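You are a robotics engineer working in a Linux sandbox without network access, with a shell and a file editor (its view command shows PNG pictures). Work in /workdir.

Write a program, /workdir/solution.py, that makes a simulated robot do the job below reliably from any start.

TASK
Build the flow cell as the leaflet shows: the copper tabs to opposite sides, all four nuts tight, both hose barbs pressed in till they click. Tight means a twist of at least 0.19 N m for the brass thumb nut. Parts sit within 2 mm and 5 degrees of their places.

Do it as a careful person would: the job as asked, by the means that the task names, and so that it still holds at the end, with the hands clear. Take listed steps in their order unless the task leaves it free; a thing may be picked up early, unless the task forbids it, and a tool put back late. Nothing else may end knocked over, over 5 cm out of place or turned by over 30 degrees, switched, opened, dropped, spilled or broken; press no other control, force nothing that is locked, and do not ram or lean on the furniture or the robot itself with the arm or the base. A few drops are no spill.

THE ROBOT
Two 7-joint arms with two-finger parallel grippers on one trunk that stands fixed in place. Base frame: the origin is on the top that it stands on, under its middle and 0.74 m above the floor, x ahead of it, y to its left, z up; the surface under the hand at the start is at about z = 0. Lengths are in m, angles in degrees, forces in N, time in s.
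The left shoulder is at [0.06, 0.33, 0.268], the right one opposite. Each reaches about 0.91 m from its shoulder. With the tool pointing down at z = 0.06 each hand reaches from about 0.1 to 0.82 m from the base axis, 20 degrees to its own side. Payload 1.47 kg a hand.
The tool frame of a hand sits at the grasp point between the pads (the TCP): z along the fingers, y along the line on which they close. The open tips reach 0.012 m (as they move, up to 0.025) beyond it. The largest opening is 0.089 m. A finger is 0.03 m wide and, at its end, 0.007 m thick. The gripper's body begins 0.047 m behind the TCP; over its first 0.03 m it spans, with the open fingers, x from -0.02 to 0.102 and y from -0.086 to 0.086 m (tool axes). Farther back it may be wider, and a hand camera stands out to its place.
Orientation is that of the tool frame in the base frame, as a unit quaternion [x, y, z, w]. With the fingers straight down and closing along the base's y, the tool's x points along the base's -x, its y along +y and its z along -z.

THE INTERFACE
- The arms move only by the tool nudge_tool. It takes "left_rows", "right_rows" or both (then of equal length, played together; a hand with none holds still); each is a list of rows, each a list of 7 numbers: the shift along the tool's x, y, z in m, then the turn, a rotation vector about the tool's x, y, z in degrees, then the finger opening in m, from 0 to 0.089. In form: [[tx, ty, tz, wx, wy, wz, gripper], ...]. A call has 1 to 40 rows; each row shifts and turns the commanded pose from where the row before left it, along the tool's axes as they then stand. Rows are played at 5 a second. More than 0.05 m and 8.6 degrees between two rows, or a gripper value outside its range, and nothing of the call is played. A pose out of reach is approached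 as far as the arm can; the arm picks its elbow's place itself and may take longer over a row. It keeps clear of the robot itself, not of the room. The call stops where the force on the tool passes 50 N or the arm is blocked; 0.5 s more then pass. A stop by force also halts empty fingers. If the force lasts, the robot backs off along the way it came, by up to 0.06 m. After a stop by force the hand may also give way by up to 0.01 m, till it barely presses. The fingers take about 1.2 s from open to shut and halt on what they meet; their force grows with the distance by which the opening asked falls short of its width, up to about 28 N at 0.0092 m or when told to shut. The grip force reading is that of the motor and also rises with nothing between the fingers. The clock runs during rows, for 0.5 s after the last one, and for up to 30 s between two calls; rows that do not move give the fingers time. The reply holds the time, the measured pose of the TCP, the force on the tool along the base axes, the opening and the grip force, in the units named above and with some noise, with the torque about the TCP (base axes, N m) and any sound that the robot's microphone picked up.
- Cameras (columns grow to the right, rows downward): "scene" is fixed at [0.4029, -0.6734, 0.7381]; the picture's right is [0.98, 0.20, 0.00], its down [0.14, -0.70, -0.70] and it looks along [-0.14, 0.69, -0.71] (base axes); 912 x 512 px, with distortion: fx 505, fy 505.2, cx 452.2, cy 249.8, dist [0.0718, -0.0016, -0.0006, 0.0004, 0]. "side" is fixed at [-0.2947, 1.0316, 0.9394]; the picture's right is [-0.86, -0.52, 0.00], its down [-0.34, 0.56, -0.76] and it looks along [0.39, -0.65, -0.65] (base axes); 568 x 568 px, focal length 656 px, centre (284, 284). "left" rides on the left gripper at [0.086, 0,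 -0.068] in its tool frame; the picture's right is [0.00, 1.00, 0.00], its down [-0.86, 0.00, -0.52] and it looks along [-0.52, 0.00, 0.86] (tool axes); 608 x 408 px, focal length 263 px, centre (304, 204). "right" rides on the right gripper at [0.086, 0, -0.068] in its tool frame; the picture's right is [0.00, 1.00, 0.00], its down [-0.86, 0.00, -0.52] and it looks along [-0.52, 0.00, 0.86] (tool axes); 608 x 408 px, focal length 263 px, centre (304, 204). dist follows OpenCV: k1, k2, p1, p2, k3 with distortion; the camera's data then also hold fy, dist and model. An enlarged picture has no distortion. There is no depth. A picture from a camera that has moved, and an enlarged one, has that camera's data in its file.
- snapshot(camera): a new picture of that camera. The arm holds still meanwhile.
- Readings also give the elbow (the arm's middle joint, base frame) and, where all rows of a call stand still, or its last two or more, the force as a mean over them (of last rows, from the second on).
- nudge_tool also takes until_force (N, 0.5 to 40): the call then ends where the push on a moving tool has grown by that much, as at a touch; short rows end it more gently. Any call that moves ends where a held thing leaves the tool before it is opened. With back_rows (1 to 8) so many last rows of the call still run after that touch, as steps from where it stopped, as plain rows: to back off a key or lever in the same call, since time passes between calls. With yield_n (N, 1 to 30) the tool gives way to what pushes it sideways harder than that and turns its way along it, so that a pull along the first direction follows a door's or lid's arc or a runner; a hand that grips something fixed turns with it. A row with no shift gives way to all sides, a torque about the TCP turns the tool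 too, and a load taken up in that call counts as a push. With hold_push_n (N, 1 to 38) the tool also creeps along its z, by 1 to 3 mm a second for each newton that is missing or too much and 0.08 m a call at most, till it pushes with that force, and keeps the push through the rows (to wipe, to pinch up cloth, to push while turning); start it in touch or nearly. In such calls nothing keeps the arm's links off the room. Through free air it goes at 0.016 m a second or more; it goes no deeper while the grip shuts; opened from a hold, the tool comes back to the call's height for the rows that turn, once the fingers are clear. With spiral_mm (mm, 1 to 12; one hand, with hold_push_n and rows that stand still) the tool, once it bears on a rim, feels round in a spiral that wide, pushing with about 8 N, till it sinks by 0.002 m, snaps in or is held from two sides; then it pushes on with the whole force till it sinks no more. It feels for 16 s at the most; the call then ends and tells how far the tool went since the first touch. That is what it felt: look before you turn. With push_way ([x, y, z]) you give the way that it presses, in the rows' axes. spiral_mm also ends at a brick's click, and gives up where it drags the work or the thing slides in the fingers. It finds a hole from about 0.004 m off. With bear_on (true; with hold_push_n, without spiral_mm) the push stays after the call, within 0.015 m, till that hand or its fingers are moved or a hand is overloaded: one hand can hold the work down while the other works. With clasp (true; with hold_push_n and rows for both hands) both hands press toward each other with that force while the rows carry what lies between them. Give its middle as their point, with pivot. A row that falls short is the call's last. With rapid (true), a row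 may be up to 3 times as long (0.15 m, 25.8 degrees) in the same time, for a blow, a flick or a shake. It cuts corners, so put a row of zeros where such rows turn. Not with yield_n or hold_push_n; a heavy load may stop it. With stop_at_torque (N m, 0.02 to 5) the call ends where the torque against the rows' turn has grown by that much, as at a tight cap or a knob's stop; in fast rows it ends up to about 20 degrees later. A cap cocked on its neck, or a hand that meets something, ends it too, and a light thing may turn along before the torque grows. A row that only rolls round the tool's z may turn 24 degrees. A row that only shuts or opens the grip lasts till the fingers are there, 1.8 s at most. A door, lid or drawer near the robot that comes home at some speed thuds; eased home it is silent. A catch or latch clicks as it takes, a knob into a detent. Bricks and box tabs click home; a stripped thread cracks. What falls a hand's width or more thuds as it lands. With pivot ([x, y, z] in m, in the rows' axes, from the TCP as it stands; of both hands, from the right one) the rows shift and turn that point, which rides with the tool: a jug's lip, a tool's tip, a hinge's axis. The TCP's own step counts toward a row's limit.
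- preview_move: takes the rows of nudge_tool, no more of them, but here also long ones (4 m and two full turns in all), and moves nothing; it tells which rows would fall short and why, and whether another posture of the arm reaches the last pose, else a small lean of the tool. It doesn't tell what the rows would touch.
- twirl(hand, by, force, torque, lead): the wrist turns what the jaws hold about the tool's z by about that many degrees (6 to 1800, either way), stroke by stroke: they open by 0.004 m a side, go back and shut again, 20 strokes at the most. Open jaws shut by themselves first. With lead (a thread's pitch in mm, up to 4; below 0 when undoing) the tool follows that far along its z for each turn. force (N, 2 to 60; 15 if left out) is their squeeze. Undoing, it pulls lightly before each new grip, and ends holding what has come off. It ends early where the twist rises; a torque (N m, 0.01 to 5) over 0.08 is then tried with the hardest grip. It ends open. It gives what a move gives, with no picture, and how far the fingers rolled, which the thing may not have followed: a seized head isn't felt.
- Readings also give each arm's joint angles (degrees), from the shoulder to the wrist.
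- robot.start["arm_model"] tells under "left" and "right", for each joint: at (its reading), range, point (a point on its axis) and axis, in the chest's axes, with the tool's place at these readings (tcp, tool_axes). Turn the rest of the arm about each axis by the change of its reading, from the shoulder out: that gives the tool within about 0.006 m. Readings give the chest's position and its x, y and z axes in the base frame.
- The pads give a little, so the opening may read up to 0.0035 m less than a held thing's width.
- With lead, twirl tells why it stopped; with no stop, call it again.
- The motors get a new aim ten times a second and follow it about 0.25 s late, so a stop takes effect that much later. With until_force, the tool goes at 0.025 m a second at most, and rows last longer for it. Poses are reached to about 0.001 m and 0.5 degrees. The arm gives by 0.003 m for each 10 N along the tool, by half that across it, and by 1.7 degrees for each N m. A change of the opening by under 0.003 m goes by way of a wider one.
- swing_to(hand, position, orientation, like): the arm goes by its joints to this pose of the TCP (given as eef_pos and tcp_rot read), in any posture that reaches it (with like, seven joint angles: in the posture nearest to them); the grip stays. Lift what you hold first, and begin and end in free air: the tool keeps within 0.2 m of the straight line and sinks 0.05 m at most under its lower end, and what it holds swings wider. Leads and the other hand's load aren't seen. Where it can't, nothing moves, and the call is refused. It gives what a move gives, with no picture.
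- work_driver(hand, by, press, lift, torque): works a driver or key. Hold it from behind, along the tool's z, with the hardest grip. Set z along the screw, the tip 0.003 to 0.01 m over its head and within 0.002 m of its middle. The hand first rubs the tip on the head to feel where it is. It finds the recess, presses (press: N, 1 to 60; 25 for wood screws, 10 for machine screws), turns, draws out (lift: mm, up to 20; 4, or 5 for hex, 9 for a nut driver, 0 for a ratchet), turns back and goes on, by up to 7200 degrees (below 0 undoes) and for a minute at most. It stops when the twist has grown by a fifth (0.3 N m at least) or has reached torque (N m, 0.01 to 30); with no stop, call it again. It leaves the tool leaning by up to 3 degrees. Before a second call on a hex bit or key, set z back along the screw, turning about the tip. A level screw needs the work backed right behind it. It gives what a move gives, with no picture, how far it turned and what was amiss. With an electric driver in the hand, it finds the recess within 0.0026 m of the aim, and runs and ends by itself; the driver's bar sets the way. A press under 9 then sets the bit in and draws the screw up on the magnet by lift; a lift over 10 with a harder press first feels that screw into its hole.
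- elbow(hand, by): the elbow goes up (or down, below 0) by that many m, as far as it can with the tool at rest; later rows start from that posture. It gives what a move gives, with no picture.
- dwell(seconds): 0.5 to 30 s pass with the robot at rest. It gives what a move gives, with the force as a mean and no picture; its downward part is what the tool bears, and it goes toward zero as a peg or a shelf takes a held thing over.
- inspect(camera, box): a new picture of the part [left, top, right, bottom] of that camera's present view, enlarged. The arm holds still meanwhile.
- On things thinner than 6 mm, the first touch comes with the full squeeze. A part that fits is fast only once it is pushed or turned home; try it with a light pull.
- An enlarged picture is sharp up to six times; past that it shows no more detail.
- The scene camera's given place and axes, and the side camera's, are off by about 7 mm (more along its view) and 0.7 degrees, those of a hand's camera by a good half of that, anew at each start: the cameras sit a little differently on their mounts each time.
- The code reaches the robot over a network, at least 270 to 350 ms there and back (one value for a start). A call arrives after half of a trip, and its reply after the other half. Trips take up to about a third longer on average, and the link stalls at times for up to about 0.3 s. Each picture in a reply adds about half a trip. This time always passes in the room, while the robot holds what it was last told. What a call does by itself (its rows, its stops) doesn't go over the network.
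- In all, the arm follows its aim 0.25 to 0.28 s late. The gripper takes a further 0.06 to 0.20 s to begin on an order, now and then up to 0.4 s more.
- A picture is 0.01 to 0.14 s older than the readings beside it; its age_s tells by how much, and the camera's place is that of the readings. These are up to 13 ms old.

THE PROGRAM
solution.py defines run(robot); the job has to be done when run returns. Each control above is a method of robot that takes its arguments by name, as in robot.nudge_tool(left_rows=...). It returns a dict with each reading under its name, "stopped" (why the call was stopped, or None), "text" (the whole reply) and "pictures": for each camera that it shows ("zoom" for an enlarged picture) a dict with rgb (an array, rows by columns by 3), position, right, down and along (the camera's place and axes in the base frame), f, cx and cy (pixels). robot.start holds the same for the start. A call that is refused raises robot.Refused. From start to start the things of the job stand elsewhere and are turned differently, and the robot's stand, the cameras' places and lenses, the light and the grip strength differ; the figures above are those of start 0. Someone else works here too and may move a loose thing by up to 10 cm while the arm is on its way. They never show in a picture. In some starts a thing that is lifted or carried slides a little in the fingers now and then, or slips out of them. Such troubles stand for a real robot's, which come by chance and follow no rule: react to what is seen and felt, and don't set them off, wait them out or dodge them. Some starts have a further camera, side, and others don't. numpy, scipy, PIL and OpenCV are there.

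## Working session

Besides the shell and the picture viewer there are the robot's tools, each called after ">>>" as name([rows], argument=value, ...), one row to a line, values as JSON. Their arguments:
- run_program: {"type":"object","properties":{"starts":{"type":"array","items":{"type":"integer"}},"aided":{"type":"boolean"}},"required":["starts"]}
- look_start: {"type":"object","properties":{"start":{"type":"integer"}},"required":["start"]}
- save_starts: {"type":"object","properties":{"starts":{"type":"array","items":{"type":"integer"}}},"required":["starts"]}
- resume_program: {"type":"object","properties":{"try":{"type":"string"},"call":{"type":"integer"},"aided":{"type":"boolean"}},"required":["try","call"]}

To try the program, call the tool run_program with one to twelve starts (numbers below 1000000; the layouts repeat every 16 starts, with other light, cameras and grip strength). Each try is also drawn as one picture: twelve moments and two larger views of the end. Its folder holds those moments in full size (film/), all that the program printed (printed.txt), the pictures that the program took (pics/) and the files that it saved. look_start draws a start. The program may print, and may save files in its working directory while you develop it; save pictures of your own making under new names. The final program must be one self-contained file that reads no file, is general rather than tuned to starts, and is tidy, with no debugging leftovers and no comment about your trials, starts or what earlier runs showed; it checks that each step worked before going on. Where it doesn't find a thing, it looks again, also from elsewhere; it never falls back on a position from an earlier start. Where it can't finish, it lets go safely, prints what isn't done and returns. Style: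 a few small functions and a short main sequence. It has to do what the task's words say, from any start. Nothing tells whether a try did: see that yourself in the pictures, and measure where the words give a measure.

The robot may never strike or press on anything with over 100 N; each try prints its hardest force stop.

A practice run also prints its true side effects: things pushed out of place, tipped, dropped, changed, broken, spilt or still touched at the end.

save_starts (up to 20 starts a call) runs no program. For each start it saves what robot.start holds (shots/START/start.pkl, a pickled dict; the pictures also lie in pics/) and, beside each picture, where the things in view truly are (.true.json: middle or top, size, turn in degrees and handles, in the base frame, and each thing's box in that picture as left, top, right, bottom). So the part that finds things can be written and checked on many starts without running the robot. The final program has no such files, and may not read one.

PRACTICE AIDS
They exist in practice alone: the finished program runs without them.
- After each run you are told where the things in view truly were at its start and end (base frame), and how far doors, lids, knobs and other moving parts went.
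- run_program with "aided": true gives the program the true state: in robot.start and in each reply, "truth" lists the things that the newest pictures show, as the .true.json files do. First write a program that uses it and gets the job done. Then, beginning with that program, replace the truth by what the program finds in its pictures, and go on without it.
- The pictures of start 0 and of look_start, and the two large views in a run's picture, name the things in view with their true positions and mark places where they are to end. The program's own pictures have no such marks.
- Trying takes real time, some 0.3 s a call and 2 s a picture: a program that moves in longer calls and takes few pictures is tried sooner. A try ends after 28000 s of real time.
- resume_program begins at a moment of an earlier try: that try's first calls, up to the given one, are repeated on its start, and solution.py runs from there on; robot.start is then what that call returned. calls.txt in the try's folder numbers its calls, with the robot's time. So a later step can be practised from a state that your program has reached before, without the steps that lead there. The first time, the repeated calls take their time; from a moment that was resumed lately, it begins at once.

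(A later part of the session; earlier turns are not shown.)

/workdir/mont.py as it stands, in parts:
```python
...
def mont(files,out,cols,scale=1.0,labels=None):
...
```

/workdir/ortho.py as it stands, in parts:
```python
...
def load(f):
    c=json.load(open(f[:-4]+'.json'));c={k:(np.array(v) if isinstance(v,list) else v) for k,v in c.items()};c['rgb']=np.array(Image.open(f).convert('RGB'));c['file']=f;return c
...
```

>>> run_program(starts=[96,97,98,99,100,101,102,103,104,105])

```text
start 96: the program ran to its end; ended at 2537 s after 993 calls; force stops 0; side effects: none; picture: runs/036_start96/film.png
truly, at the start (base frame, m): current collector middle [0.458, 0.421, 0.016], turned -2.0 degrees; graphite plate middle [0.34, 0.547, 0.006], turned 158.0 degrees; gasket middle [0.438, 0.251, 0.015], turned -2.0 degrees; membrane frame middle [0.179, 0.512, 0.016], turned 13.0 degrees; gasket middle [0.237, 0.264, 0.015], turned 13.0 degrees; graphite plate middle [0.595, 0.442, 0.006], turned -164.0 degrees; current collector middle [0.456, 0.336, 0.016], turned -2.0 degrees; insulator plate middle [0.198, 0.429, 0.017], turned 13.0 degrees; end plate middle [0.155, -0.167, 0.013], turned 130.0 degrees; spring washer middle [0.467, 0.172, 0.004], turned -32.0 degrees; spring washer middle [0.488, 0.011, 0.004], turned -104.0 degrees; spring washer middle [0.494, -0.073, 0.004], turned -111.0 degrees; spring washer middle [0.25, -0.038, 0.004], turned -32.0 degrees; brass thumb nut middle [0.413, 0.136, 0.007], turned 14.0 degrees; brass thumb nut middle [0.354, 0.204, 0.007], turned -172.0 degrees; brass thumb nut middle [0.423, 0.084, 0.007], turned 14.0 degrees
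truly, at the end (base frame, m): current collector middle [0.31, 0.095, 0.02], turned 90.0 degrees; graphite plate middle [0.31, 0.081, 0.048], turned -90.0 degrees; gasket middle [0.31, 0.081, 0.041], turned -90.0 degrees; membrane frame middle [0.31, 0.08, 0.038], turned -90.0 degrees; gasket middle [0.31, 0.08, 0.035], turned -90.0 degrees; graphite plate middle [0.31, 0.08, 0.028], turned -90.0 degrees; current collector middle [0.31, 0.066, 0.056], turned -90.0 degrees; insulator plate middle [0.31, 0.08, 0.06], turned -90.0 degrees; end plate middle [0.309, 0.081, 0.075], turned 90.0 degrees; spring washer middle [0.342, 0.132, 0.078], turned -71.0 degrees; spring washer middle [0.276, 0.132, 0.078], turned 176.0 degrees; spring washer middle [0.343, 0.029, 0.078], turned 2.0 degrees; spring washer middle [0.276, 0.028, 0.078], turned -62.0 degrees; brass thumb nut middle [0.343, 0.132, 0.089], turned -64.0 degrees; brass thumb nut middle [0.277, 0.132, 0.089], turned 164.0 degrees; brass thumb nut middle [0.343, 0.028, 0.089], turned -35.0 degrees
putting in the gasket: it slipped out of the fingers
The flow cell is built.

start 97: the program ran to its end; ended at 2997 s after 1484 calls; force stops 0; side effects: none; picture: runs/036_start97/film.png
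truly, at the start (base frame, m): current collector middle [0.321, 0.655, 0.016], turned 18.0 degrees; graphite plate middle [0.372, 0.54, 0.023], turned 173.0 degrees; gasket middle [0.361, 0.489, 0.015], turned 18.0 degrees; membrane frame middle [0.152, 0.688, 0.016], turned 18.0 degrees; gasket middle [0.233, 0.446, 0.017], turned 18.0 degrees; graphite plate middle [0.289, 0.48, 0.022], turned 116.0 degrees; current collector middle [0.348, 0.574, 0.016], turned 18.0 degrees; insulator plate middle [0.179, 0.608, 0.017], turned 18.0 degrees; end plate middle [0.285, 0.055, 0.013], turned -86.0 degrees; spring washer middle [0.197, 0.254, 0.004], turned -61.0 degrees; spring washer middle [0.315, 0.16, 0.004], turned 50.0 degrees; spring washer middle [0.433, 0.192, 0.004], turned -112.0 degrees; spring washer middle [0.296, -0.05, 0.004], turned -146.0 degrees; brass thumb nut middle [0.44, 0.02, 0.018], turned -18.0 degrees; brass thumb nut middle [0.411, 0.278, 0.007], turned 60.0 degrees; brass thumb nut middle [0.236, -0.055, 0.007], turned -6.0 degrees
truly, at the end (base frame, m): current collector middle [0.31, 0.295, 0.021], turned 90.0 degrees; graphite plate middle [0.31, 0.279, 0.049], turned 90.0 degrees; gasket middle [0.309, 0.279, 0.035], turned 90.0 degrees; membrane frame middle [0.31, 0.28, 0.038], turned -90.0 degrees; gasket middle [0.31, 0.28, 0.041], turned 90.0 degrees; graphite plate middle [0.31, 0.28, 0.028], turned -90.0 degrees; current collector middle [0.31, 0.264, 0.056], turned -90.0 degrees; insulator plate middle [0.309, 0.279, 0.06], turned 90.0 degrees; end plate middle [0.309, 0.279, 0.076], turned 90.0 degrees; spring washer middle [0.137, 0.312, 0.004], turned -58.0 degrees; spring washer middle [0.343, 0.332, 0.079], turned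 83.0 degrees; spring washer middle [0.277, 0.332, 0.079], turned -42.0 degrees; spring washer middle [0.343, 0.228, 0.079], turned -127.0 degrees; brass thumb nut middle [0.44, 0.02, 0.018], turned -18.0 degrees; brass thumb nut middle [0.411, 0.278, 0.007], turned 60.0 degrees; brass thumb nut middle [0.236, -0.055, 0.007], turned -6.0 degrees
putting in the graphite: it does not go down
putting in the washer: the fingers missed it
putting in the washer: it is not where it seemed to be
putting in the washer: it is not seen in its place
putting in the washer: it is not where it seemed to be
putting in the washer: it is not where it seemed to be
putting in the washer: it is not where it seemed to be
putting in the washer: it is not where it seemed to be
putting in the washer: it is not where it seemed to be
putting in the washer: it is not where it seemed to be
putting in the washer: it is not where it seemed to be
putting in the washer: it is not where it seemed to be
putting in the washer: it is not where it seemed to be
putting in the washer: it is not where it seemed to be
putting in the washer: it is not where it seemed to be
putting in the washer: it is not where it seemed to be
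putting in the washer: it is not where it seemed to be
putting in the washer: the left hand was stopped in row 34 (left hand): the arm was blocked; the commanded pose is now the measured one
putting in the washer: the fingers missed it
putting in the washer: no hand gets at it where it lies
Stopped: putting in the washer did not work. Not put in: washer, nut, nut, nut, nut, barb, barb. The nuts are not tight.

start 98: the program ran to its end; ended at 2740 s after 1108 calls; force stops 0; side effects: none; picture: runs/036_start98/film.png
truly, at the start (base frame, m): current collector middle [0.431, 0.58, 0.016], turned 3.0 degrees; graphite plate middle [0.465, 0.641, 0.016], turned 107.0 degrees; gasket middle [0.426, 0.41, 0.015], turned 3.0 degrees; membrane frame middle [0.159, 0.665, 0.016], turned 23.0 degrees; gasket middle [0.261, 0.431, 0.026], turned 23.0 degrees; graphite plate middle [0.293, 0.45, 0.021], turned 27.0 degrees; current collector middle [0.436, 0.496, 0.016], turned 3.0 degrees; insulator plate middle [0.192, 0.587, 0.017], turned 23.0 degrees; end plate middle [0.162, -0.065, 0.013], turned 20.0 degrees; spring washer middle [0.188, 0.077, 0.004], turned 20.0 degrees; spring washer middle [0.31, 0.029, 0.004], turned 20.0 degrees; spring washer middle [0.396, 0.257, 0.004], turned 33.0 degrees; spring washer middle [0.257, 0.122, 0.004], turned -6.0 degrees; brass thumb nut middle [0.334, 0.154, 0.007], turned -88.0 degrees; brass thumb nut middle [0.47, -0.192, 0.007], turned 161.0 degrees; brass thumb nut middle [0.46, 0.24, 0.007], turned 144.0 degrees
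truly, at the end (base frame, m): current collector middle [0.31, 0.294, 0.02], turned 90.0 degrees; graphite plate middle [0.31, 0.28, 0.048], turned 90.0 degrees; gasket middle [0.31, 0.28, 0.035], turned 90.0 degrees; membrane frame middle [0.31, 0.28, 0.038], turned 90.0 degrees; gasket middle [0.31, 0.28, 0.041], turned -90.0 degrees; graphite plate middle [0.31, 0.28, 0.028], turned 90.0 degrees; current collector middle [0.31, 0.265, 0.056], turned -90.0 degrees; insulator plate middle [0.31, 0.28, 0.06], turned -90.0 degrees; end plate middle [0.311, 0.279, 0.075], turned -90.0 degrees; spring washer middle [0.278, 0.332, 0.078], turned -117.0 degrees; spring washer middle [0.343, 0.228, 0.078], turned 175.0 degrees; spring washer middle [0.277, 0.229, 0.078], turned 97.0 degrees; spring washer middle [0.343, 0.332, 0.078], turned -6.0 degrees; brass thumb nut middle [0.277, 0.228, 0.089], turned 11.0 degrees; brass thumb nut middle [0.277, 0.332, 0.089], turned -109.0 degrees; brass thumb nut middle [0.343, 0.332, 0.089], turned 28.0 degrees
putting in the collector: it slipped out of the fingers
The flow cell is built.

start 99: the program ran to its end; ended at 2664 s after 1077 calls; force stops 0; side effects: none; picture: runs/036_start99/film.png
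truly, at the start (base frame, m): current collector middle [0.403, 0.184, 0.016], turned 3.0 degrees; graphite plate middle [0.429, -0.109, 0.006], turned 95.0 degrees; gasket middle [0.396, 0.014, 0.015], turned 3.0 degrees; membrane frame middle [0.19, 0.215, 0.016], turned -3.0 degrees; gasket middle [0.175, -0.039, 0.015], turned -3.0 degrees; graphite plate middle [0.56, 0.191, 0.006], turned 111.0 degrees; current collector middle [0.407, 0.099, 0.016], turned 3.0 degrees; insulator plate middle [0.185, 0.131, 0.017], turned -3.0 degrees; end plate middle [0.153, -0.182, 0.013], turned 76.0 degrees; spring washer middle [0.442, -0.197, 0.004], turned 145.0 degrees; spring washer middle [0.264, -0.433, 0.004], turned 142.0 degrees; spring washer middle [0.147, -0.477, 0.004], turned 166.0 degrees; spring washer middle [0.26, -0.352, 0.004], turned -114.0 degrees; brass thumb nut middle [0.54, -0.456, 0.007], turned 132.0 degrees; brass thumb nut middle [0.416, -0.54, 0.007], turned -135.0 degrees; brass thumb nut middle [0.219, -0.453, 0.007], turned -146.0 degrees
truly, at the end (base frame, m): current collector middle [0.309, -0.105, 0.02], turned 90.0 degrees; graphite plate middle [0.309, -0.12, 0.048], turned -89.0 degrees; gasket middle [0.309, -0.12, 0.041], turned 90.0 degrees; membrane frame middle [0.309, -0.119, 0.038], turned 90.0 degrees; gasket middle [0.309, -0.12, 0.035], turned -90.0 degrees; graphite plate middle [0.309, -0.12, 0.028], turned -90.0 degrees; current collector middle [0.309, -0.134, 0.056], turned -90.0 degrees; insulator plate middle [0.309, -0.12, 0.06], turned 90.0 degrees; end plate middle [0.309, -0.12, 0.075], turned 90.0 degrees; spring washer middle [0.342, -0.171, 0.078], turned 85.0 degrees; spring washer middle [0.277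, -0.171, 0.078], turned 100.0 degrees; spring washer middle [0.276, -0.068, 0.078], turned -108.0 degrees; spring washer middle [0.342, -0.068, 0.078], turned -81.0 degrees; brass thumb nut middle [0.276, -0.068, 0.089], turned -22.0 degrees; brass thumb nut middle [0.342, -0.068, 0.089], turned -87.0 degrees; brass thumb nut middle [0.342, -0.172, 0.089], turned -81.0 degrees
putting in the gasket: it slipped out of the fingers
putting in the gasket: it has to be gripped anew
putting in the graphite: the fingers meet something beside it
The flow cell is built.

start 100: the program ran to its end; ended at 2844 s after 1154 calls; force stops 0; side effects: none; picture: runs/036_start100/film.png
truly, at the start (base frame, m): current collector middle [0.402, 0.428, 0.016], turned -4.0 degrees; graphite plate middle [0.119, 0.066, 0.006], turned -81.0 degrees; gasket middle [0.377, 0.259, 0.015], turned -4.0 degrees; membrane frame middle [0.215, 0.528, 0.016], turned -5.0 degrees; gasket middle [0.191, 0.275, 0.015], turned -5.0 degrees; graphite plate middle [0.358, 0.268, 0.023], turned -161.0 degrees; current collector middle [0.397, 0.343, 0.016], turned -4.0 degrees; insulator plate middle [0.207, 0.444, 0.017], turned -5.0 degrees; end plate middle [0.17, -0.143, 0.013], turned -51.0 degrees; spring washer middle [0.568, -0.231, 0.004], turned -1.0 degrees; spring washer middle [0.385, 0.058, 0.004], turned 25.0 degrees; spring washer middle [0.34, -0.269, 0.015], turned 142.0 degrees; spring washer middle [0.273, -0.121, 0.004], turned -144.0 degrees; brass thumb nut middle [0.429, 0.046, 0.007], turned -154.0 degrees; brass thumb nut middle [0.459, -0.18, 0.007], turned -110.0 degrees; brass thumb nut middle [0.403, -0.009, 0.007], turned 18.0 degrees
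truly, at the end (base frame, m): current collector middle [0.259, 0.094, 0.02], turned 90.0 degrees; graphite plate middle [0.259, 0.079, 0.027], turned -90.0 degrees; gasket middle [0.259, 0.079, 0.041], turned 90.0 degrees; membrane frame middle [0.259, 0.079, 0.038], turned 90.0 degrees; gasket middle [0.259, 0.08, 0.035], turned -90.0 degrees; graphite plate middle [0.259, 0.079, 0.048], turned -90.0 degrees; current collector middle [0.259, 0.064, 0.056], turned -90.0 degrees; insulator plate middle [0.259, 0.08, 0.06], turned -90.0 degrees; end plate middle [0.259, 0.079, 0.075], turned 90.0 degrees; spring washer middle [0.226, 0.131, 0.078], turned -130.0 degrees; spring washer middle [0.292, 0.028, 0.078], turned 144.0 degrees; spring washer middle [0.227, 0.028, 0.078], turned -143.0 degrees; spring washer middle [0.293, 0.132, 0.078], turned -141.0 degrees; brass thumb nut middle [0.226, 0.028, 0.089], turned 123.0 degrees; brass thumb nut middle [0.292, 0.028, 0.089], turned 92.0 degrees; brass thumb nut middle [0.292, 0.132, 0.089], turned 19.0 degrees
putting in the graphite: it slipped out of the fingers
putting in the graphite: the fingers missed it
putting in the graphite: it slipped out of the fingers
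putting in the washer: it slipped out of the fingers
The flow cell is built.

start 101: the program ran to its end; ended at 2738 s after 1117 calls; force stops 0; side effects: none; picture: runs/036_start101/film.png
truly, at the start (base frame, m): current collector middle [0.421, 0.533, 0.016], turned -3.0 degrees; graphite plate middle [0.42, 0.387, 0.023], turned 91.0 degrees; gasket middle [0.4, 0.359, 0.015], turned -5.0 degrees; membrane frame middle [0.28, 0.58, 0.016], turned -4.0 degrees; gasket middle [0.263, 0.326, 0.015], turned -4.0 degrees; graphite plate middle [0.176, 0.631, 0.006], turned 91.0 degrees; current collector middle [0.416, 0.456, 0.016], turned 3.0 degrees; insulator plate middle [0.274, 0.495, 0.017], turned -4.0 degrees; end plate middle [0.114, 0.142, 0.013], turned 57.0 degrees; spring washer middle [0.217, 0.203, 0.004], turned -112.0 degrees; spring washer middle [0.407, -0.142, 0.015], turned -87.0 degrees; spring washer middle [0.548, -0.064, 0.004], turned 112.0 degrees; spring washer middle [0.31, -0.094, 0.004], turned -117.0 degrees; brass thumb nut middle [0.399, 0.202, 0.007], turned -61.0 degrees; brass thumb nut middle [0.421, 0.144, 0.007], turned 66.0 degrees; brass thumb nut middle [0.441, -0.255, 0.007], turned 114.0 degrees
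truly, at the end (base frame, m): current collector middle [0.309, 0.195, 0.02], turned 90.0 degrees; graphite plate middle [0.309, 0.18, 0.048], turned 90.0 degrees; gasket middle [0.309, 0.18, 0.035], turned 90.0 degrees; membrane frame middle [0.309, 0.18, 0.038], turned -90.0 degrees; gasket middle [0.31, 0.18, 0.041], turned 90.0 degrees; graphite plate middle [0.31, 0.18, 0.027], turned -90.0 degrees; current collector middle [0.31, 0.165, 0.056], turned -90.0 degrees; insulator plate middle [0.309, 0.18, 0.06], turned -90.0 degrees; end plate middle [0.309, 0.181, 0.075], turned 90.0 degrees; spring washer middle [0.342, 0.128, 0.078], turned 126.0 degrees; spring washer middle [0.276, 0.128, 0.078], turned 29.0 degrees; spring washer middle [0.277, 0.233, 0.078], turned -164.0 degrees; spring washer middle [0.342, 0.232, 0.078], turned -74.0 degrees; brass thumb nut middle [0.276, 0.128, 0.089], turned -168.0 degrees; brass thumb nut middle [0.343, 0.232, 0.089], turned 47.0 degrees; brass thumb nut middle [0.342, 0.128, 0.089], turned -111.0 degrees
putting in the collector: it slipped out of the fingers
putting in the gasket: it slipped out of the fingers
putting in the nut: it slipped out of the fingers
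The flow cell is built.

start 102: the program ran to its end; ended at 2614 s after 1047 calls; force stops 0; side effects: none; picture: runs/036_start102/film.png
truly, at the start (base frame, m): current collector middle [0.353, 0.288, 0.016], turned 2.0 degrees; graphite plate middle [0.132, 0.008, 0.006], turned 157.0 degrees; gasket middle [0.344, 0.118, 0.015], turned 2.0 degrees; membrane frame middle [0.225, 0.383, 0.016], turned 0.0 degrees; gasket middle [0.225, 0.128, 0.015], turned 0.0 degrees; graphite plate middle [0.318, 0.117, 0.023], turned 94.0 degrees; current collector middle [0.356, 0.203, 0.016], turned 2.0 degrees; insulator plate middle [0.225, 0.298, 0.017], turned 0.0 degrees; end plate middle [0.175, -0.232, 0.013], turned 98.0 degrees; spring washer middle [0.35, -0.449, 0.004], turned 154.0 degrees; spring washer middle [0.268, -0.344, 0.004], turned -115.0 degrees; spring washer middle [0.357, -0.178, 0.015], turned 151.0 degrees; spring washer middle [0.465, -0.392, 0.004], turned -162.0 degrees; brass thumb nut middle [0.254, -0.445, 0.007], turned 171.0 degrees; brass thumb nut middle [0.406, -0.07, 0.007], turned 174.0 degrees; brass thumb nut middle [0.358, -0.082, 0.007], turned -169.0 degrees
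truly, at the end (base frame, m): current collector middle [0.26, -0.035, 0.056], turned -90.0 degrees; graphite plate middle [0.26, -0.02, 0.049], turned 90.0 degrees; gasket middle [0.26, -0.02, 0.042], turned -90.0 degrees; membrane frame middle [0.26, -0.02, 0.038], turned -90.0 degrees; gasket middle [0.26, -0.02, 0.035], turned 90.0 degrees; graphite plate middle [0.26, -0.02, 0.028], turned -90.0 degrees; current collector middle [0.26, -0.005, 0.02], turned 89.0 degrees; insulator plate middle [0.26, -0.02, 0.06], turned -90.0 degrees; end plate middle [0.26, -0.019, 0.076], turned 90.0 degrees; spring washer middle [0.292, -0.072, 0.079], turned -72.0 degrees; spring washer middle [0.292, 0.032, 0.079], turned -140.0 degrees; spring washer middle [0.226, -0.071, 0.079], turned 24.0 degrees; spring washer middle [0.227, 0.031, 0.079], turned 57.0 degrees; brass thumb nut middle [0.227, 0.032, 0.089], turned -82.0 degrees; brass thumb nut middle [0.293, -0.072, 0.089], turned 173.0 degrees; brass thumb nut middle [0.293, 0.032, 0.089], turned 7.0 degrees
putting in the gasket: it slipped out of the fingers
putting in the gasket: it has to be gripped anew
putting in the gasket: it slipped out of the fingers
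The flow cell is built.

start 103: the program ran to its end; ended at 2863 s after 1201 calls; force stops 0; side effects: none; picture: runs/036_start103/film.png
truly, at the start (base frame, m): current collector middle [0.428, 0.322, 0.016], turned -2.0 degrees; graphite plate middle [0.456, 0.187, 0.02], turned 164.0 degrees; gasket middle [0.41, 0.152, 0.026], turned -2.0 degrees; membrane frame middle [0.239, 0.407, 0.016], turned 4.0 degrees; gasket middle [0.257, 0.153, 0.015], turned 4.0 degrees; graphite plate middle [0.392, 0.398, 0.02], turned -24.0 degrees; current collector middle [0.425, 0.237, 0.016], turned -2.0 degrees; insulator plate middle [0.245, 0.322, 0.017], turned 4.0 degrees; end plate middle [0.3, -0.191, 0.013], turned -103.0 degrees; spring washer middle [0.247, -0.406, 0.004], turned -145.0 degrees; spring washer middle [0.236, 0.081, 0.004], turned -66.0 degrees; spring washer middle [0.12, -0.083, 0.004], turned -29.0 degrees; spring washer middle [0.378, -0.348, 0.015], turned 142.0 degrees; brass thumb nut middle [0.425, -0.33, 0.018], turned 83.0 degrees; brass thumb nut middle [0.263, -0.345, 0.007], turned -179.0 degrees; brass thumb nut middle [0.546, -0.408, 0.007], turned 81.0 degrees
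truly, at the end (base frame, m): current collector middle [0.31, -0.005, 0.02], turned 90.0 degrees; graphite plate middle [0.31, -0.019, 0.049], turned -90.0 degrees; gasket middle [0.309, -0.019, 0.041], turned 90.0 degrees; membrane frame middle [0.31, -0.02, 0.038], turned 90.0 degrees; graphite plate middle [0.31, -0.019, 0.028], turned -90.0 degrees; current collector middle [0.31, -0.034, 0.056], turned -90.0 degrees; insulator plate middle [0.309, -0.019, 0.06], turned 90.0 degrees; end plate middle [0.309, -0.019, 0.075], turned 90.0 degrees; spring washer middle [0.343, -0.071, 0.078], turned 48.0 degrees; spring washer middle [0.276, -0.072, 0.078], turned 42.0 degrees; spring washer middle [0.276, 0.032, 0.078], turned -68.0 degrees; spring washer middle [0.343, 0.032, 0.078], turned 108.0 degrees; brass thumb nut middle [0.342, 0.032, 0.089], turned 177.0 degrees; brass thumb nut middle [0.276, -0.072, 0.089], turned -87.0 degrees; brass thumb nut middle [0.276, 0.032, 0.089], turned -100.0 degrees; brass thumb nut middle [0.342, -0.072, 0.089], turned 31.0 degrees
uncovering the parts: it slipped out of the fingers
putting in the end plate: it slipped out of the fingers
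putting in the end plate: it slipped out of the fingers
putting in the nut: it slipped out of the fingers
putting in the nut: it has to be gripped anew
The flow cell is built.

start 104: the program ran to its end; ended at 2546 s after 998 calls; force stops 0; side effects: none; picture: runs/036_start104/film.png
truly, at the start (base frame, m): current collector middle [0.421, 0.834, 0.016], turned -5.0 degrees; graphite plate middle [0.631, 0.698, 0.006], turned -86.0 degrees; gasket middle [0.392, 0.666, 0.015], turned -5.0 degrees; membrane frame middle [0.181, 0.844, 0.016], turned -12.0 degrees; gasket middle [0.123, 0.596, 0.027], turned -12.0 degrees; graphite plate middle [0.081, 0.603, 0.019], turned -115.0 degrees; current collector middle [0.414, 0.749, 0.016], turned -5.0 degrees; insulator plate middle [0.162, 0.761, 0.017], turned -12.0 degrees; end plate middle [0.229, 0.259, 0.013], turned 175.0 degrees; spring washer middle [0.174, 0.454, 0.004], turned -129.0 degrees; spring washer middle [0.472, 0.398, 0.004], turned -139.0 degrees; spring washer middle [0.333, 0.178, 0.004], turned -105.0 degrees; spring washer middle [0.562, 0.063, 0.004], turned -138.0 degrees; brass thumb nut middle [0.47, 0.444, 0.007], turned 51.0 degrees; brass thumb nut middle [0.407, 0.265, 0.018], turned -2.0 degrees; brass thumb nut middle [0.318, 0.123, 0.007], turned 158.0 degrees
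truly, at the end (base frame, m): current collector middle [0.309, 0.465, 0.056], turned -90.0 degrees; graphite plate middle [0.309, 0.48, 0.028], turned 90.0 degrees; gasket middle [0.309, 0.48, 0.041], turned -90.0 degrees; membrane frame middle [0.31, 0.479, 0.038], turned -90.0 degrees; gasket middle [0.309, 0.48, 0.035], turned -90.0 degrees; graphite plate middle [0.31, 0.48, 0.049], turned -90.0 degrees; current collector middle [0.309, 0.494, 0.02], turned 90.0 degrees; insulator plate middle [0.309, 0.48, 0.06], turned 90.0 degrees; end plate middle [0.309, 0.48, 0.075], turned -90.0 degrees; spring washer middle [0.276, 0.428, 0.078], turned -82.0 degrees; spring washer middle [0.342, 0.427, 0.078], turned -133.0 degrees; spring washer middle [0.342, 0.532, 0.078], turned 7.0 degrees; spring washer middle [0.276, 0.532, 0.078], turned 62.0 degrees; brass thumb nut middle [0.343, 0.428, 0.089], turned 51.0 degrees; brass thumb nut middle [0.277, 0.428, 0.089], turned -107.0 degrees; brass thumb nut middle [0.342, 0.532, 0.089], turned -115.0 degrees
The flow cell is built.

start 105: the program ran to its end; ended at 2748 s after 1103 calls; force stops 0; side effects: none; picture: runs/036_start105/film.png
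truly, at the start (base frame, m): current collector middle [0.344, 0.647, 0.016], turned 2.0 degrees; graphite plate middle [0.337, 0.475, 0.023], turned -53.0 degrees; gasket middle [0.334, 0.477, 0.015], turned 2.0 degrees; membrane frame middle [0.083, 0.714, 0.016], turned 22.0 degrees; gasket middle [0.179, 0.477, 0.015], turned 22.0 degrees; graphite plate middle [0.561, 0.668, 0.006], turned -100.0 degrees; current collector middle [0.346, 0.562, 0.016], turned 2.0 degrees; insulator plate middle [0.115, 0.635, 0.017], turned 22.0 degrees; end plate middle [0.223, 0.082, 0.013], turned -166.0 degrees; spring washer middle [0.13, 0.401, 0.004], turned 154.0 degrees; spring washer middle [0.463, -0.048, 0.004], turned -3.0 degrees; spring washer middle [0.362, 0.371, 0.004], turned -115.0 degrees; spring washer middle [0.369, -0.164, 0.004], turned 110.0 degrees; brass thumb nut middle [0.519, 0.014, 0.007], turned -129.0 degrees; brass thumb nut middle [0.374, 0.276, 0.007], turned -89.0 degrees; brass thumb nut middle [0.331, -0.003, 0.018], turned -134.0 degrees
truly, at the end (base frame, m): current collector middle [0.26, 0.345, 0.02], turned 90.0 degrees; graphite plate middle [0.26, 0.33, 0.048], turned -90.0 degrees; gasket middle [0.259, 0.33, 0.035], turned -90.0 degrees; membrane frame middle [0.26, 0.33, 0.038], turned -90.0 degrees; gasket middle [0.26, 0.33, 0.041], turned -90.0 degrees; graphite plate middle [0.259, 0.33, 0.028], turned -90.0 degrees; current collector middle [0.26, 0.315, 0.056], turned -90.0 degrees; end plate middle [0.259, 0.33, 0.075], turned -90.0 degrees; spring washer middle [0.226, 0.278, 0.078], turned 152.0 degrees; spring washer middle [0.226, 0.382, 0.078], turned 155.0 degrees; spring washer middle [0.293, 0.382,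 0.078], turned 37.0 degrees; spring washer middle [0.293, 0.279, 0.078], turned -85.0 degrees; brass thumb nut middle [0.226, 0.382, 0.089], turned -110.0 degrees; brass thumb nut middle [0.292, 0.382, 0.089], turned -171.0 degrees; brass thumb nut middle [0.293, 0.278, 0.089], turned -153.0 degrees; brass thumb nut middle [0.227, 0.278, 0.089], turned -76.0 degrees
putting in the washer: the fingers missed it
putting in the washer: no hand gets at it where it lies
putting in the washer: it has to be gripped anew
The flow cell is built.
```

```bash
cd /workdir && ls runs/036_start96 runs/036_start96/film && tail -60 runs/036_start96/calls.txt | cut -c1-200; ls runs/036_start97/pics | wc -l; cat mont.py
```

```text
runs/036_start96:
calls.txt
film
film.png
pics
printed.txt
solution.py

runs/036_start96/film:
00_0s.png
01_55s.png
02_120s.png
03_226s.png
04_361s.png
05_565s.png
06_857s.png
07_1069s.png
08_1331s.png
09_1727s.png
10_2161s.png
11_2537s.png
934 2422.2 s inspect
935 2423.9 s nudge_tool
936 2426.0 s nudge_tool
937 2428.2 s nudge_tool
938 2430.1 s nudge_tool
939 2431.8 s nudge_tool
940 2433.1 s nudge_tool
941 2433.7 s preview_move
942 2438.0 s nudge_tool
943 2438.3 s inspect
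944 2440.3 s nudge_tool
945 2440.6 s inspect
946 2442.1 s nudge_tool
947 2444.9 s nudge_tool
948 2452.1 s nudge_tool
949 2459.2 s nudge_tool
950 2460.6 s nudge_tool
951 2461.0 s inspect
952 2462.5 s nudge_tool
953 2465.1 s nudge_tool
954 2467.5 s nudge_tool
955 2469.5 s nudge_tool
956 2471.2 s nudge_tool
957 2472.4 s nudge_tool
958 2472.8 s inspect
959 2474.1 s preview_move
960 2480.6 s nudge_tool
961 2480.9 s preview_move
962 2485.6 s nudge_tool
963 2485.9 s snapshot
964 2486.6 s inspect
965 2487.1 s preview_move
966 2490.6 s nudge_tool
967 2490.9 s snapshot
968 2491.6 s inspect
969 2492.3 s preview_move
970 2496.2 s nudge_tool
971 2496.5 s inspect
972 2498.1 s nudge_tool
973 2500.1 s nudge_tool
974 2502.4 s nudge_tool
975 2504.2 s nudge_tool
976 2505.9 s nudge_tool
977 2507.2 s nudge_tool
978 2507.6 s preview_move
979 2512.0 s nudge_tool
980 2512.4 s inspect
981 2514.4 s nudge_tool
982 2514.7 s inspect
983 2516.2 s nudge_tool
984 2519.1 s nudge_tool
985 2522.2 s nudge_tool
986 2524.0 s nudge_tool
987 2525.7 s nudge_tool
988 2527.0 s nudge_tool
989 2527.3 s inspect
990 2527.9 s preview_move
991 2529.6 s nudge_tool
992 2529.9 s preview_move
993 2537.2 s nudge_tool
880
import sys, numpy as np
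from PIL import Image, ImageDraw
def mont(files,out,cols,scale=1.0,labels=None):
    ims=[Image.open(f).convert('RGB') if isinstance(f,str) else Image.fromarray(f) for f in files]
    w=int(max(i.width for i in ims)*scale);h=int(max(i.height for i in ims)*scale)
    rows=(len(ims)+cols-1)//cols
    M=Image.new('RGB',(w*cols,h*rows))
    for k,i in enumerate(ims):
        i=i.resize((int(i.width*scale),int(i.height*scale)),Image.LANCZOS)
        d=ImageDraw.Draw(i); d.text((3,3),str(labels[k] if labels else (files[k][-40:] if isinstance(files[k],str) else k)),fill=(255,255,0))
        M.paste(i,((k%cols)*w,(k//cols)*h))
    M.save(out)
if __name__=='__main__':
    mont(sys.argv[4:],sys.argv[1],int(sys.argv[2]),float(sys.argv[3]))
```

View /workdir/runs/036_start97/film.png

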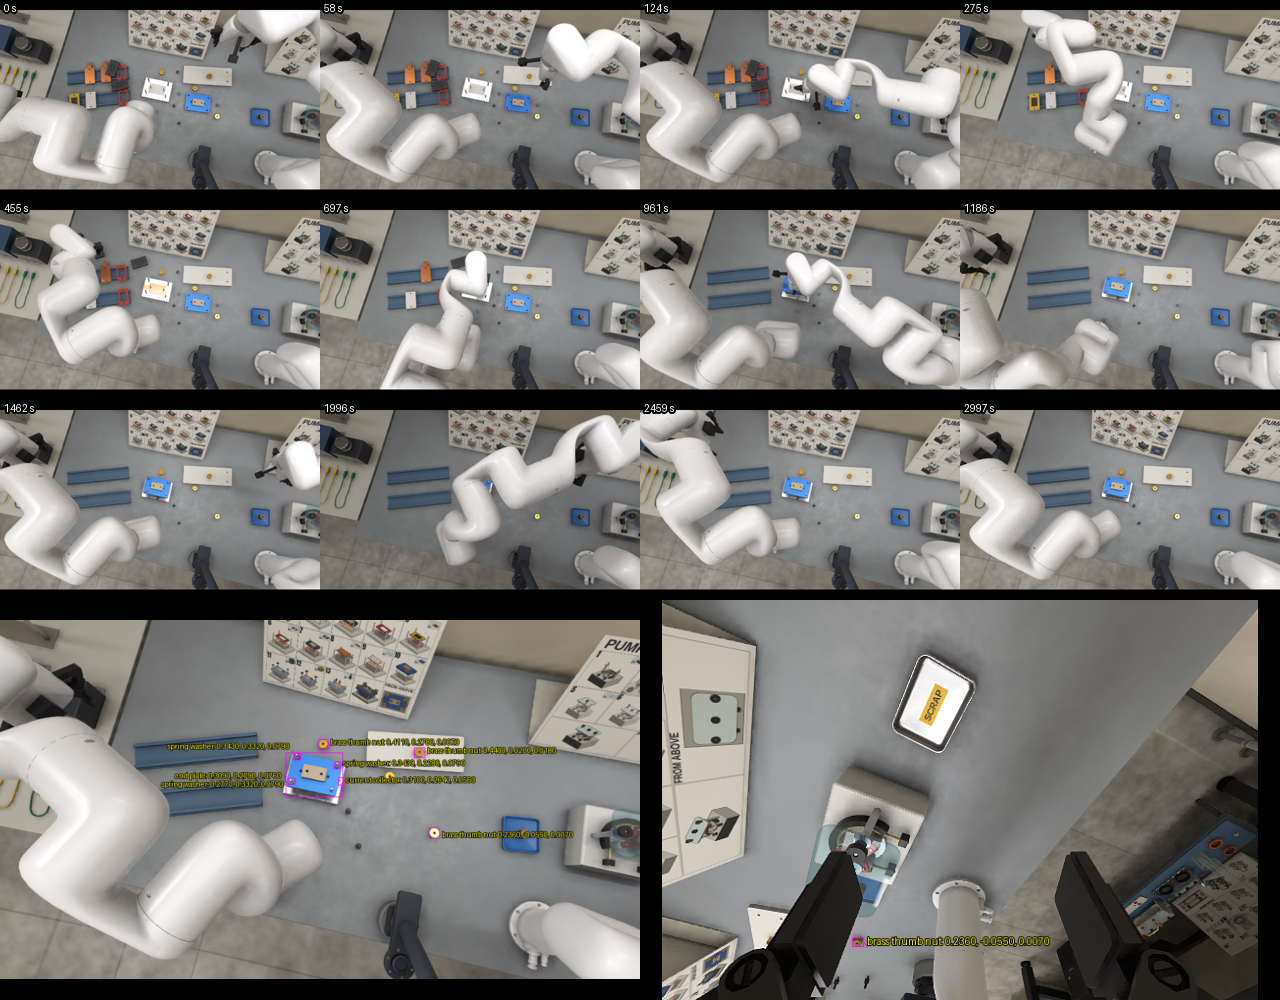

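```bash
cd /workdir && mkdir -p v && python3 - <<'EOF'
import glob
from mont import mont
fs=[];lb=[]
for s in (96,98,99,100,101,102,103,104,105):
    f=sorted(glob.glob(f'runs/036_start{s}/pics/*zoom*.png')+glob.glob(f'runs/036_start{s}/pics/*zoom*.jpg'),key=lambda p:int(p.split('/')[-1].split('_')[0]))[-1]
    fs.append(f);lb.append(f'{s} '+f.split('/')[-1])
print(fs)
mont(fs,'v/end036.png',3,.8,lb)
EOF
ls runs/036_start97/pics | grep -v json | sort -n | awk 'NR>150 && NR<230' | tr '\n' ' '
```

```text
['runs/036_start96/pics/1055_zoom.png', 'runs/036_start98/pics/1171_zoom.png', 'runs/036_start99/pics/1141_zoom.png', 'runs/036_start100/pics/1217_zoom.png', 'runs/036_start101/pics/1180_zoom.png', 'runs/036_start102/pics/1109_zoom.png', 'runs/036_start103/pics/1266_zoom.png', 'runs/036_start104/pics/1060_zoom.png', 'runs/036_start105/pics/1167_zoom.png']
627_zoom.png 631_left.png 632_zoom.png 635_left.png 636_zoom.png 639_left.png 640_zoom.png 646_right.png 647_zoom.png 650_right.png 651_zoom.png 654_zoom.png 664_zoom.png 666_zoom.png 674_zoom.png 681_right.png 684_right.png 687_right.png 688_zoom.png 691_right.png 692_zoom.png 696_right.png 697_zoom.png 702_left.png 703_zoom.png 707_left.png 708_zoom.png 711_zoom.png 720_zoom.png 722_zoom.png 731_zoom.png 734_left.png 737_left.png 740_left.png 743_left.png 746_left.png 750_left.png 756_left.png 759_left.png 764_right.png 767_right.png 770_right.png 773_right.png 776_right.png 779_right.png 782_right.png 783_zoom.png 786_right.png 787_zoom.png 794_left.png 795_zoom.png 798_left.png 801_left.png 804_left.png 807_left.png 810_left.png 813_left.png 816_left.png 819_left.png 824_right.png 828_right.png 831_right.png 834_right.png 837_right.png 840_right.png 843_right.png 846_right.png 849_right.png 852_right.png 855_right.png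 858_right.png 863_left.png 866_left.png 869_left.png 873_left.png 876_left.png 879_left.png 882_left.png 885_left.png 
```

View /workdir/v/end036.png

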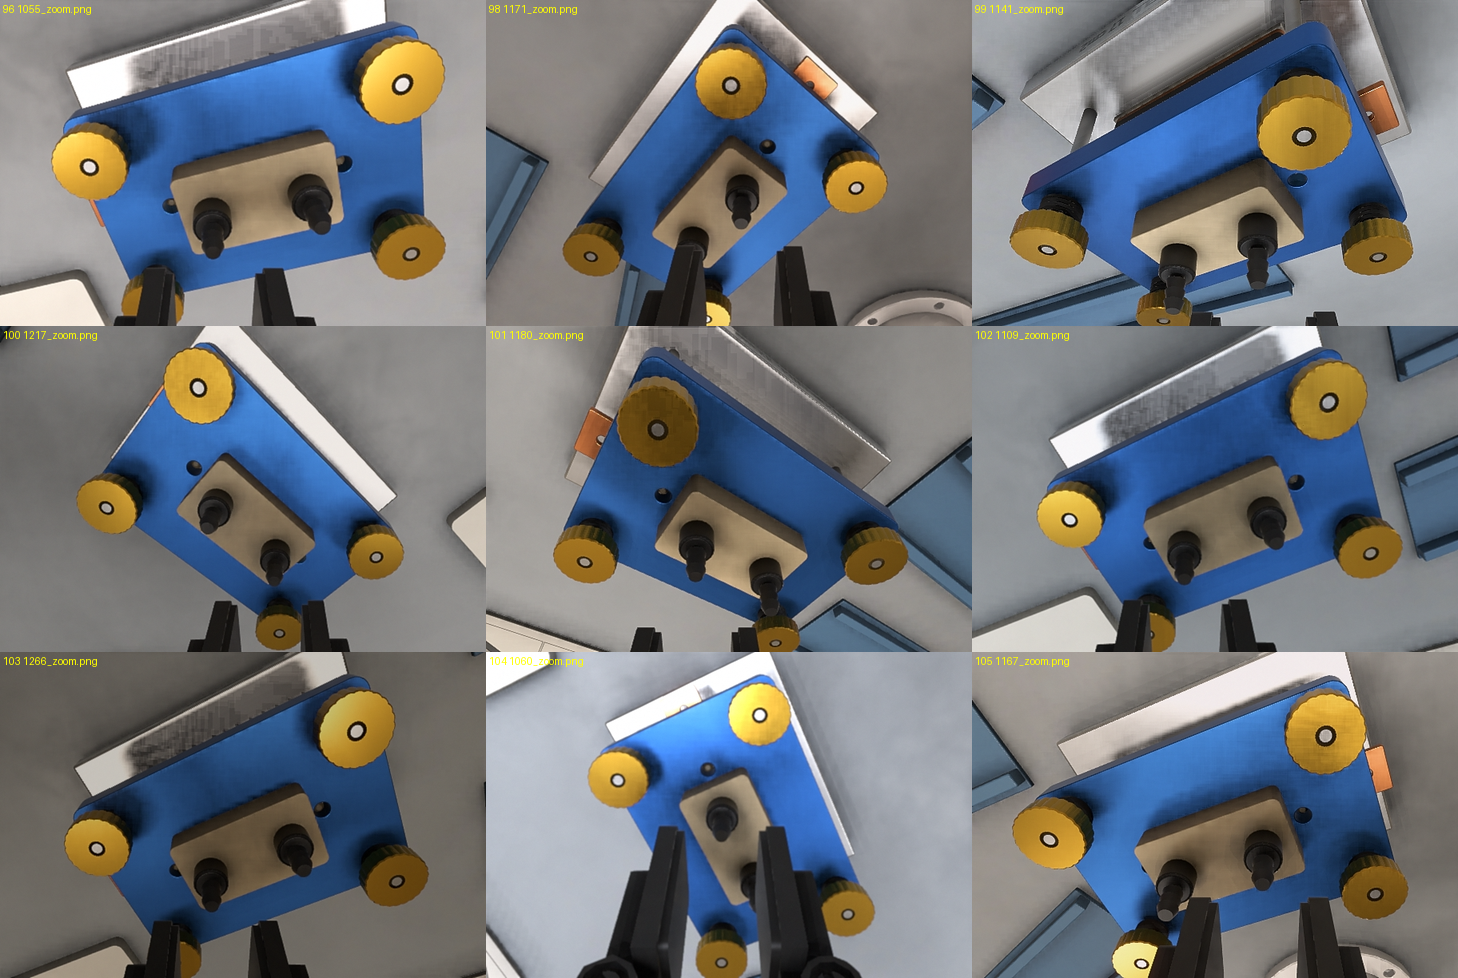

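```bash
cd /workdir && ls runs/036_start97/pics | grep -v json | sort -n | awk 'NR>118 && NR<152' | tr '\n' ' '; python3 - <<'EOF'
import glob,json,numpy as np
from PIL import Image, ImageDraw
from mont import mont
fs=sorted(glob.glob('runs/036_start97/pics/*.png'),key=lambda p:int(p.split('/')[-1].split('_')[0]))
print(json.load(open(fs[5][:-4]+'.json')))
A=np.array([.197,.254,.004]);B=np.array([.137,.312,.004])
out=[];lb=[]
for f in fs:
    c=json.load(open(f[:-4]+'.json'))
    R=np.array([c['right'],c['down'],c['along']]);p=np.array(c['position'])
    im=Image.open(f).convert('RGB')
    def pr(P):
        q=R@(P-p);return (np.array([c['cx'],c['cy']])+c['f']*q[:2]/q[2]),q[2]
    (a,za),(b,zb)=pr(A),pr(B)
    ok=lambda u,z: z>0 and 0<u[0]<im.width and 0<u[1]<im.height
    if ok(a,za) or ok(b,zb):
        m,z=pr((A+B)/2);r=.085*c['f']/z
        d=ImageDraw.Draw(im)
        for u,col in((a,(0,255,0)),(b,(255,0,0))):
            k=.016*c['f']/z;d.ellipse([u[0]-k,u[1]-k,u[0]+k,u[1]+k],outline=col)
        out.append(np.array(im.crop((m[0]-r,m[1]-r,m[0]+r,m[1]+r)).resize((150,150))));lb.append(f.split('/')[-1])
print(len(out))
mont(out[:60],'v/w97.png',10,1,lb[:60])
EOF
```

```text
496_zoom.png 499_left.png 500_zoom.png 503_zoom.png 512_zoom.png 514_zoom.png 522_zoom.png 527_right.png 528_zoom.png 531_right.png 532_zoom.png 535_zoom.png 544_zoom.png 546_zoom.png 562_right.png 563_zoom.png 566_right.png 567_zoom.png 574_left.png 575_zoom.png 578_left.png 579_zoom.png 582_zoom.png 591_zoom.png 593_zoom.png 604_zoom.png 607_left.png 608_zoom.png 611_left.png 612_zoom.png 615_zoom.png 626_left.png 627_zoom.png {'position': [0.3611, -0.0143, 0.3621], 'right': [-1.0, 0.0001, -0.0021], 'down': [-0.0013, 0.7546, 0.6562], 'along': [0.0016, 0.6562, -0.7546], 'f': 263.4, 'cx': 304.0,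 'cy': 204.0, 'age_s': 0.044}
237
```

View /workdir/v/w97.png

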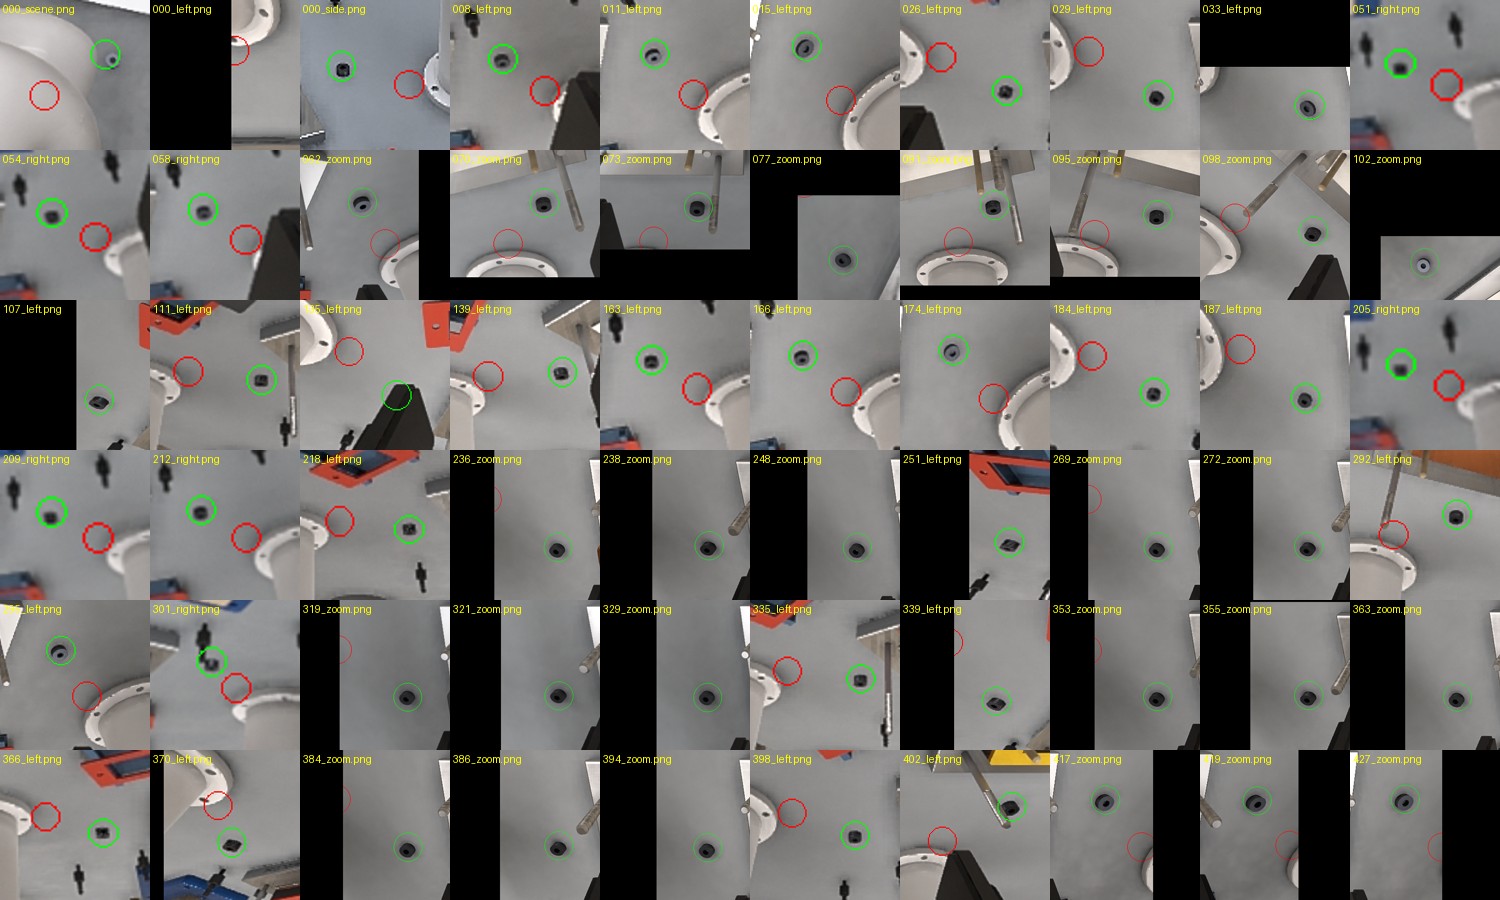

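```bash
cd /workdir && python3 - <<'EOF'
import glob,json,numpy as np
from PIL import Image, ImageDraw
from mont import mont
fs=sorted(glob.glob('runs/036_start97/pics/*.png'),key=lambda p:int(p.split('/')[-1].split('_')[0]))
A=np.array([.197,.254,.004]);B=np.array([.137,.312,.004])
out=[];lb=[]
for f in fs:
    n=int(f.split('/')[-1].split('_')[0])
    if n<520: continue
    c=json.load(open(f[:-4]+'.json'))
    R=np.array([c['right'],c['down'],c['along']]);p=np.array(c['position'])
    im=Image.open(f).convert('RGB')
    def pr(P):
        q=R@(P-p);return (np.array([c['cx'],c['cy']])+c['f']*q[:2]/q[2]),q[2]
    (a,za),(b,zb)=pr(A),pr(B)
    ok=lambda u,z: z>0 and 0<u[0]<im.width and 0<u[1]<im.height
    if ok(a,za) or ok(b,zb):
        m,z=pr((A+B)/2);r=.085*c['f']/z
        d=ImageDraw.Draw(im)
        for u,col in((a,(0,255,0)),(b,(255,0,0))):
            k=.016*c['f']/z;d.ellipse([u[0]-k,u[1]-k,u[0]+k,u[1]+k],outline=col)
        out.append(np.array(im.crop((m[0]-r,m[1]-r,m[0]+r,m[1]+r)).resize((180,180))));lb.append(f.split('/')[-1])
    if len(out)>=40: break
mont(out,'v/w97.png',8,1,lb)
EOF
sed -n 600,645p runs/036_start97/calls.txt | tr '\n' ';'; sed -n '/^def take/,/^def lift/p' src/f_steps.py; sed -n '/^def drag/,/^def take/p' src/f_steps.py
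```

```text
600 1205.5 s inspect;601 1207.2 s nudge_tool;602 1209.3 s nudge_tool;603 1211.5 s nudge_tool;604 1213.3 s nudge_tool;605 1214.8 s nudge_tool;606 1216.1 s nudge_tool;607 1218.0 s elbow;608 1218.4 s preview_move;609 1221.5 s nudge_tool;610 1221.9 s inspect;611 1224.1 s nudge_tool;612 1224.5 s inspect;613 1226.0 s nudge_tool;614 1228.7 s nudge_tool;615 1230.6 s nudge_tool;616 1233.1 s nudge_tool;617 1234.8 s nudge_tool;618 1236.5 s nudge_tool;619 1237.8 s nudge_tool;620 1238.2 s inspect;621 1242.0 s nudge_tool;622 1245.7 s swing_to;623 1247.1 s swing_to;624 1247.5 s preview_move;625 1250.4 s nudge_tool;626 1250.8 s snapshot;627 1251.3 s preview_move;628 1254.4 s nudge_tool;629 1254.8 s snapshot;630 1259.9 s preview_move;631 1262.0 s nudge_tool;632 1262.4 s snapshot;633 1263.1 s inspect;634 1263.8 s preview_move;635 1271.9 s nudge_tool;636 1272.3 s snapshot;637 1273.2 s inspect;638 1277.5 s preview_move;639 1286.4 s nudge_tool;640 1287.9 s nudge_tool;641 1288.2 s snapshot;642 1290.3 s inspect;643 1299.3 s preview_move;644 1306.0 s nudge_tool;645 1306.5 s preview_move;def take(bench, thing, target=None):
    """Grips a measured thing; if it lies on the stack, with the finger tips clear of the plate under it."""
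    on_base = bench.base.gap(thing.middle) < .004
    hand, grip = approach(bench, thing, target) if on_base or len(thing.failures) < 3 else (None, None)
    if not hand:
        if thing.kind in ROUND or not on_base:
            drag(bench, thing)
        bench.clear_round(thing)
        raise Trouble('no hand gets at it where it lies')
    tool, view = thing.pose @ grip.pose, hand.look(thing.cloud)
    pose, share = fit(thing.kind, thing.pose, [view], FREE / 30, covers=bench.covers(thing))
    note('hover', pose, share)  #D
    sketch('hover' + thing.kind, view, [(thing.kind, pose)], bench.covers(thing))  #D
    if grip.final and (share < .4 or apart(pose, thing.pose) > .003):
        thing.failures.pop()
        raise Trouble('it has moved')
    if thing.pose.tilt < 20:
        hand.shift(backed(tool, .024))
    stacked = grip.final and bench.built and on_base and thing.pose.p[2] < bench.built[-1].cloud[:, 2].max() + .003
    early = lower(hand, backed(tool, max(.0003 - GRIPS[thing.kind][1], 0) if stacked else 0))
    note('early', early * 1e3)  #D
    if early > .0025:
        tips = product(np.linspace(-.014, .014, 12), np.array([1, -1]) * (grip.width / 2 + .008), [tip(grip.width) - .003])
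        thing.snags = np.r_[thing.snags, hand.pose.out(list(tips))]
    if early > (.0055 if thing.kind == 'graphite' else .0035):
        raise Trouble('the fingers meet something beside it')
    if early > .001:
        hand.move(backed(hand.aim, .0005))
    if not hand.squeeze(grip.width) or abs(hand.width - grip.width) > (.004 if grip.final else .009):
        hand.set_grip(max(grip.width, hand.width) + PLAY)
        raise Trouble('the fingers missed it')
    thing.holders.append(hand)
    bench.load, bench.grip, thing.dropped, thing.failures = thing, grip._replace(width=hand.width), False, []
    bench.held = grip.pose.inverse() + hand.pose.into(tool.p) * [1, 0, 1]


def lift(bench):
def drag(bench, thing):
    """Pulls a part away from what hems it in, with the finger tips pressed on its top."""
    shift, points, thing.failures = way_out(bench, thing), bench.obstacles(thing), []
    flat = thing.kind not in ROUND and thing.pose.tilt < 45
    width, yaw = (.062, thing.pose.yaw + 90) if flat else (.002, np.degrees(np.arctan2(shift[1], shift[0])) + 90)
    top = [*(thing.middle + .1 * shift)[:2], thing.cloud[:, 2].max() + tip(width)]
    tools = [(hand, Pose(top, down(yaw + spin))) for hand in bench.able for spin in range(0, 360, 180 if flat else 45)]
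    ways = [(hand.strain(tool, tool + shift), hand, tool) for hand, tool in tools if bench.free(hand, tool, width, points, -.002)]
    thing.drags.append((thing.pose, shift))
    for _, hand, tool in by_cost(ways)[:4]:
        hand.grip = width
        note('drag', hand.name, tool, shift * 1e3)  #D
        with suppress(Refusal):
            bench.travel(hand, tool + .03 * Z, tool, tool + shift)
            hand.move(Pose([*tool.p[:2], tip(width)], tool.R), step=.002, until_force=4)
            pressed = hand.aim + -.004 * Z
            hand.move(pressed, pressed + shift, step=.004)
            thing.pose, thing.snags = thing.pose + shift / 2, np.zeros((0, 3))
            return hand.shift(hand.aim + .04 * Z, step=.01)


def take(bench, thing, target=None):
```

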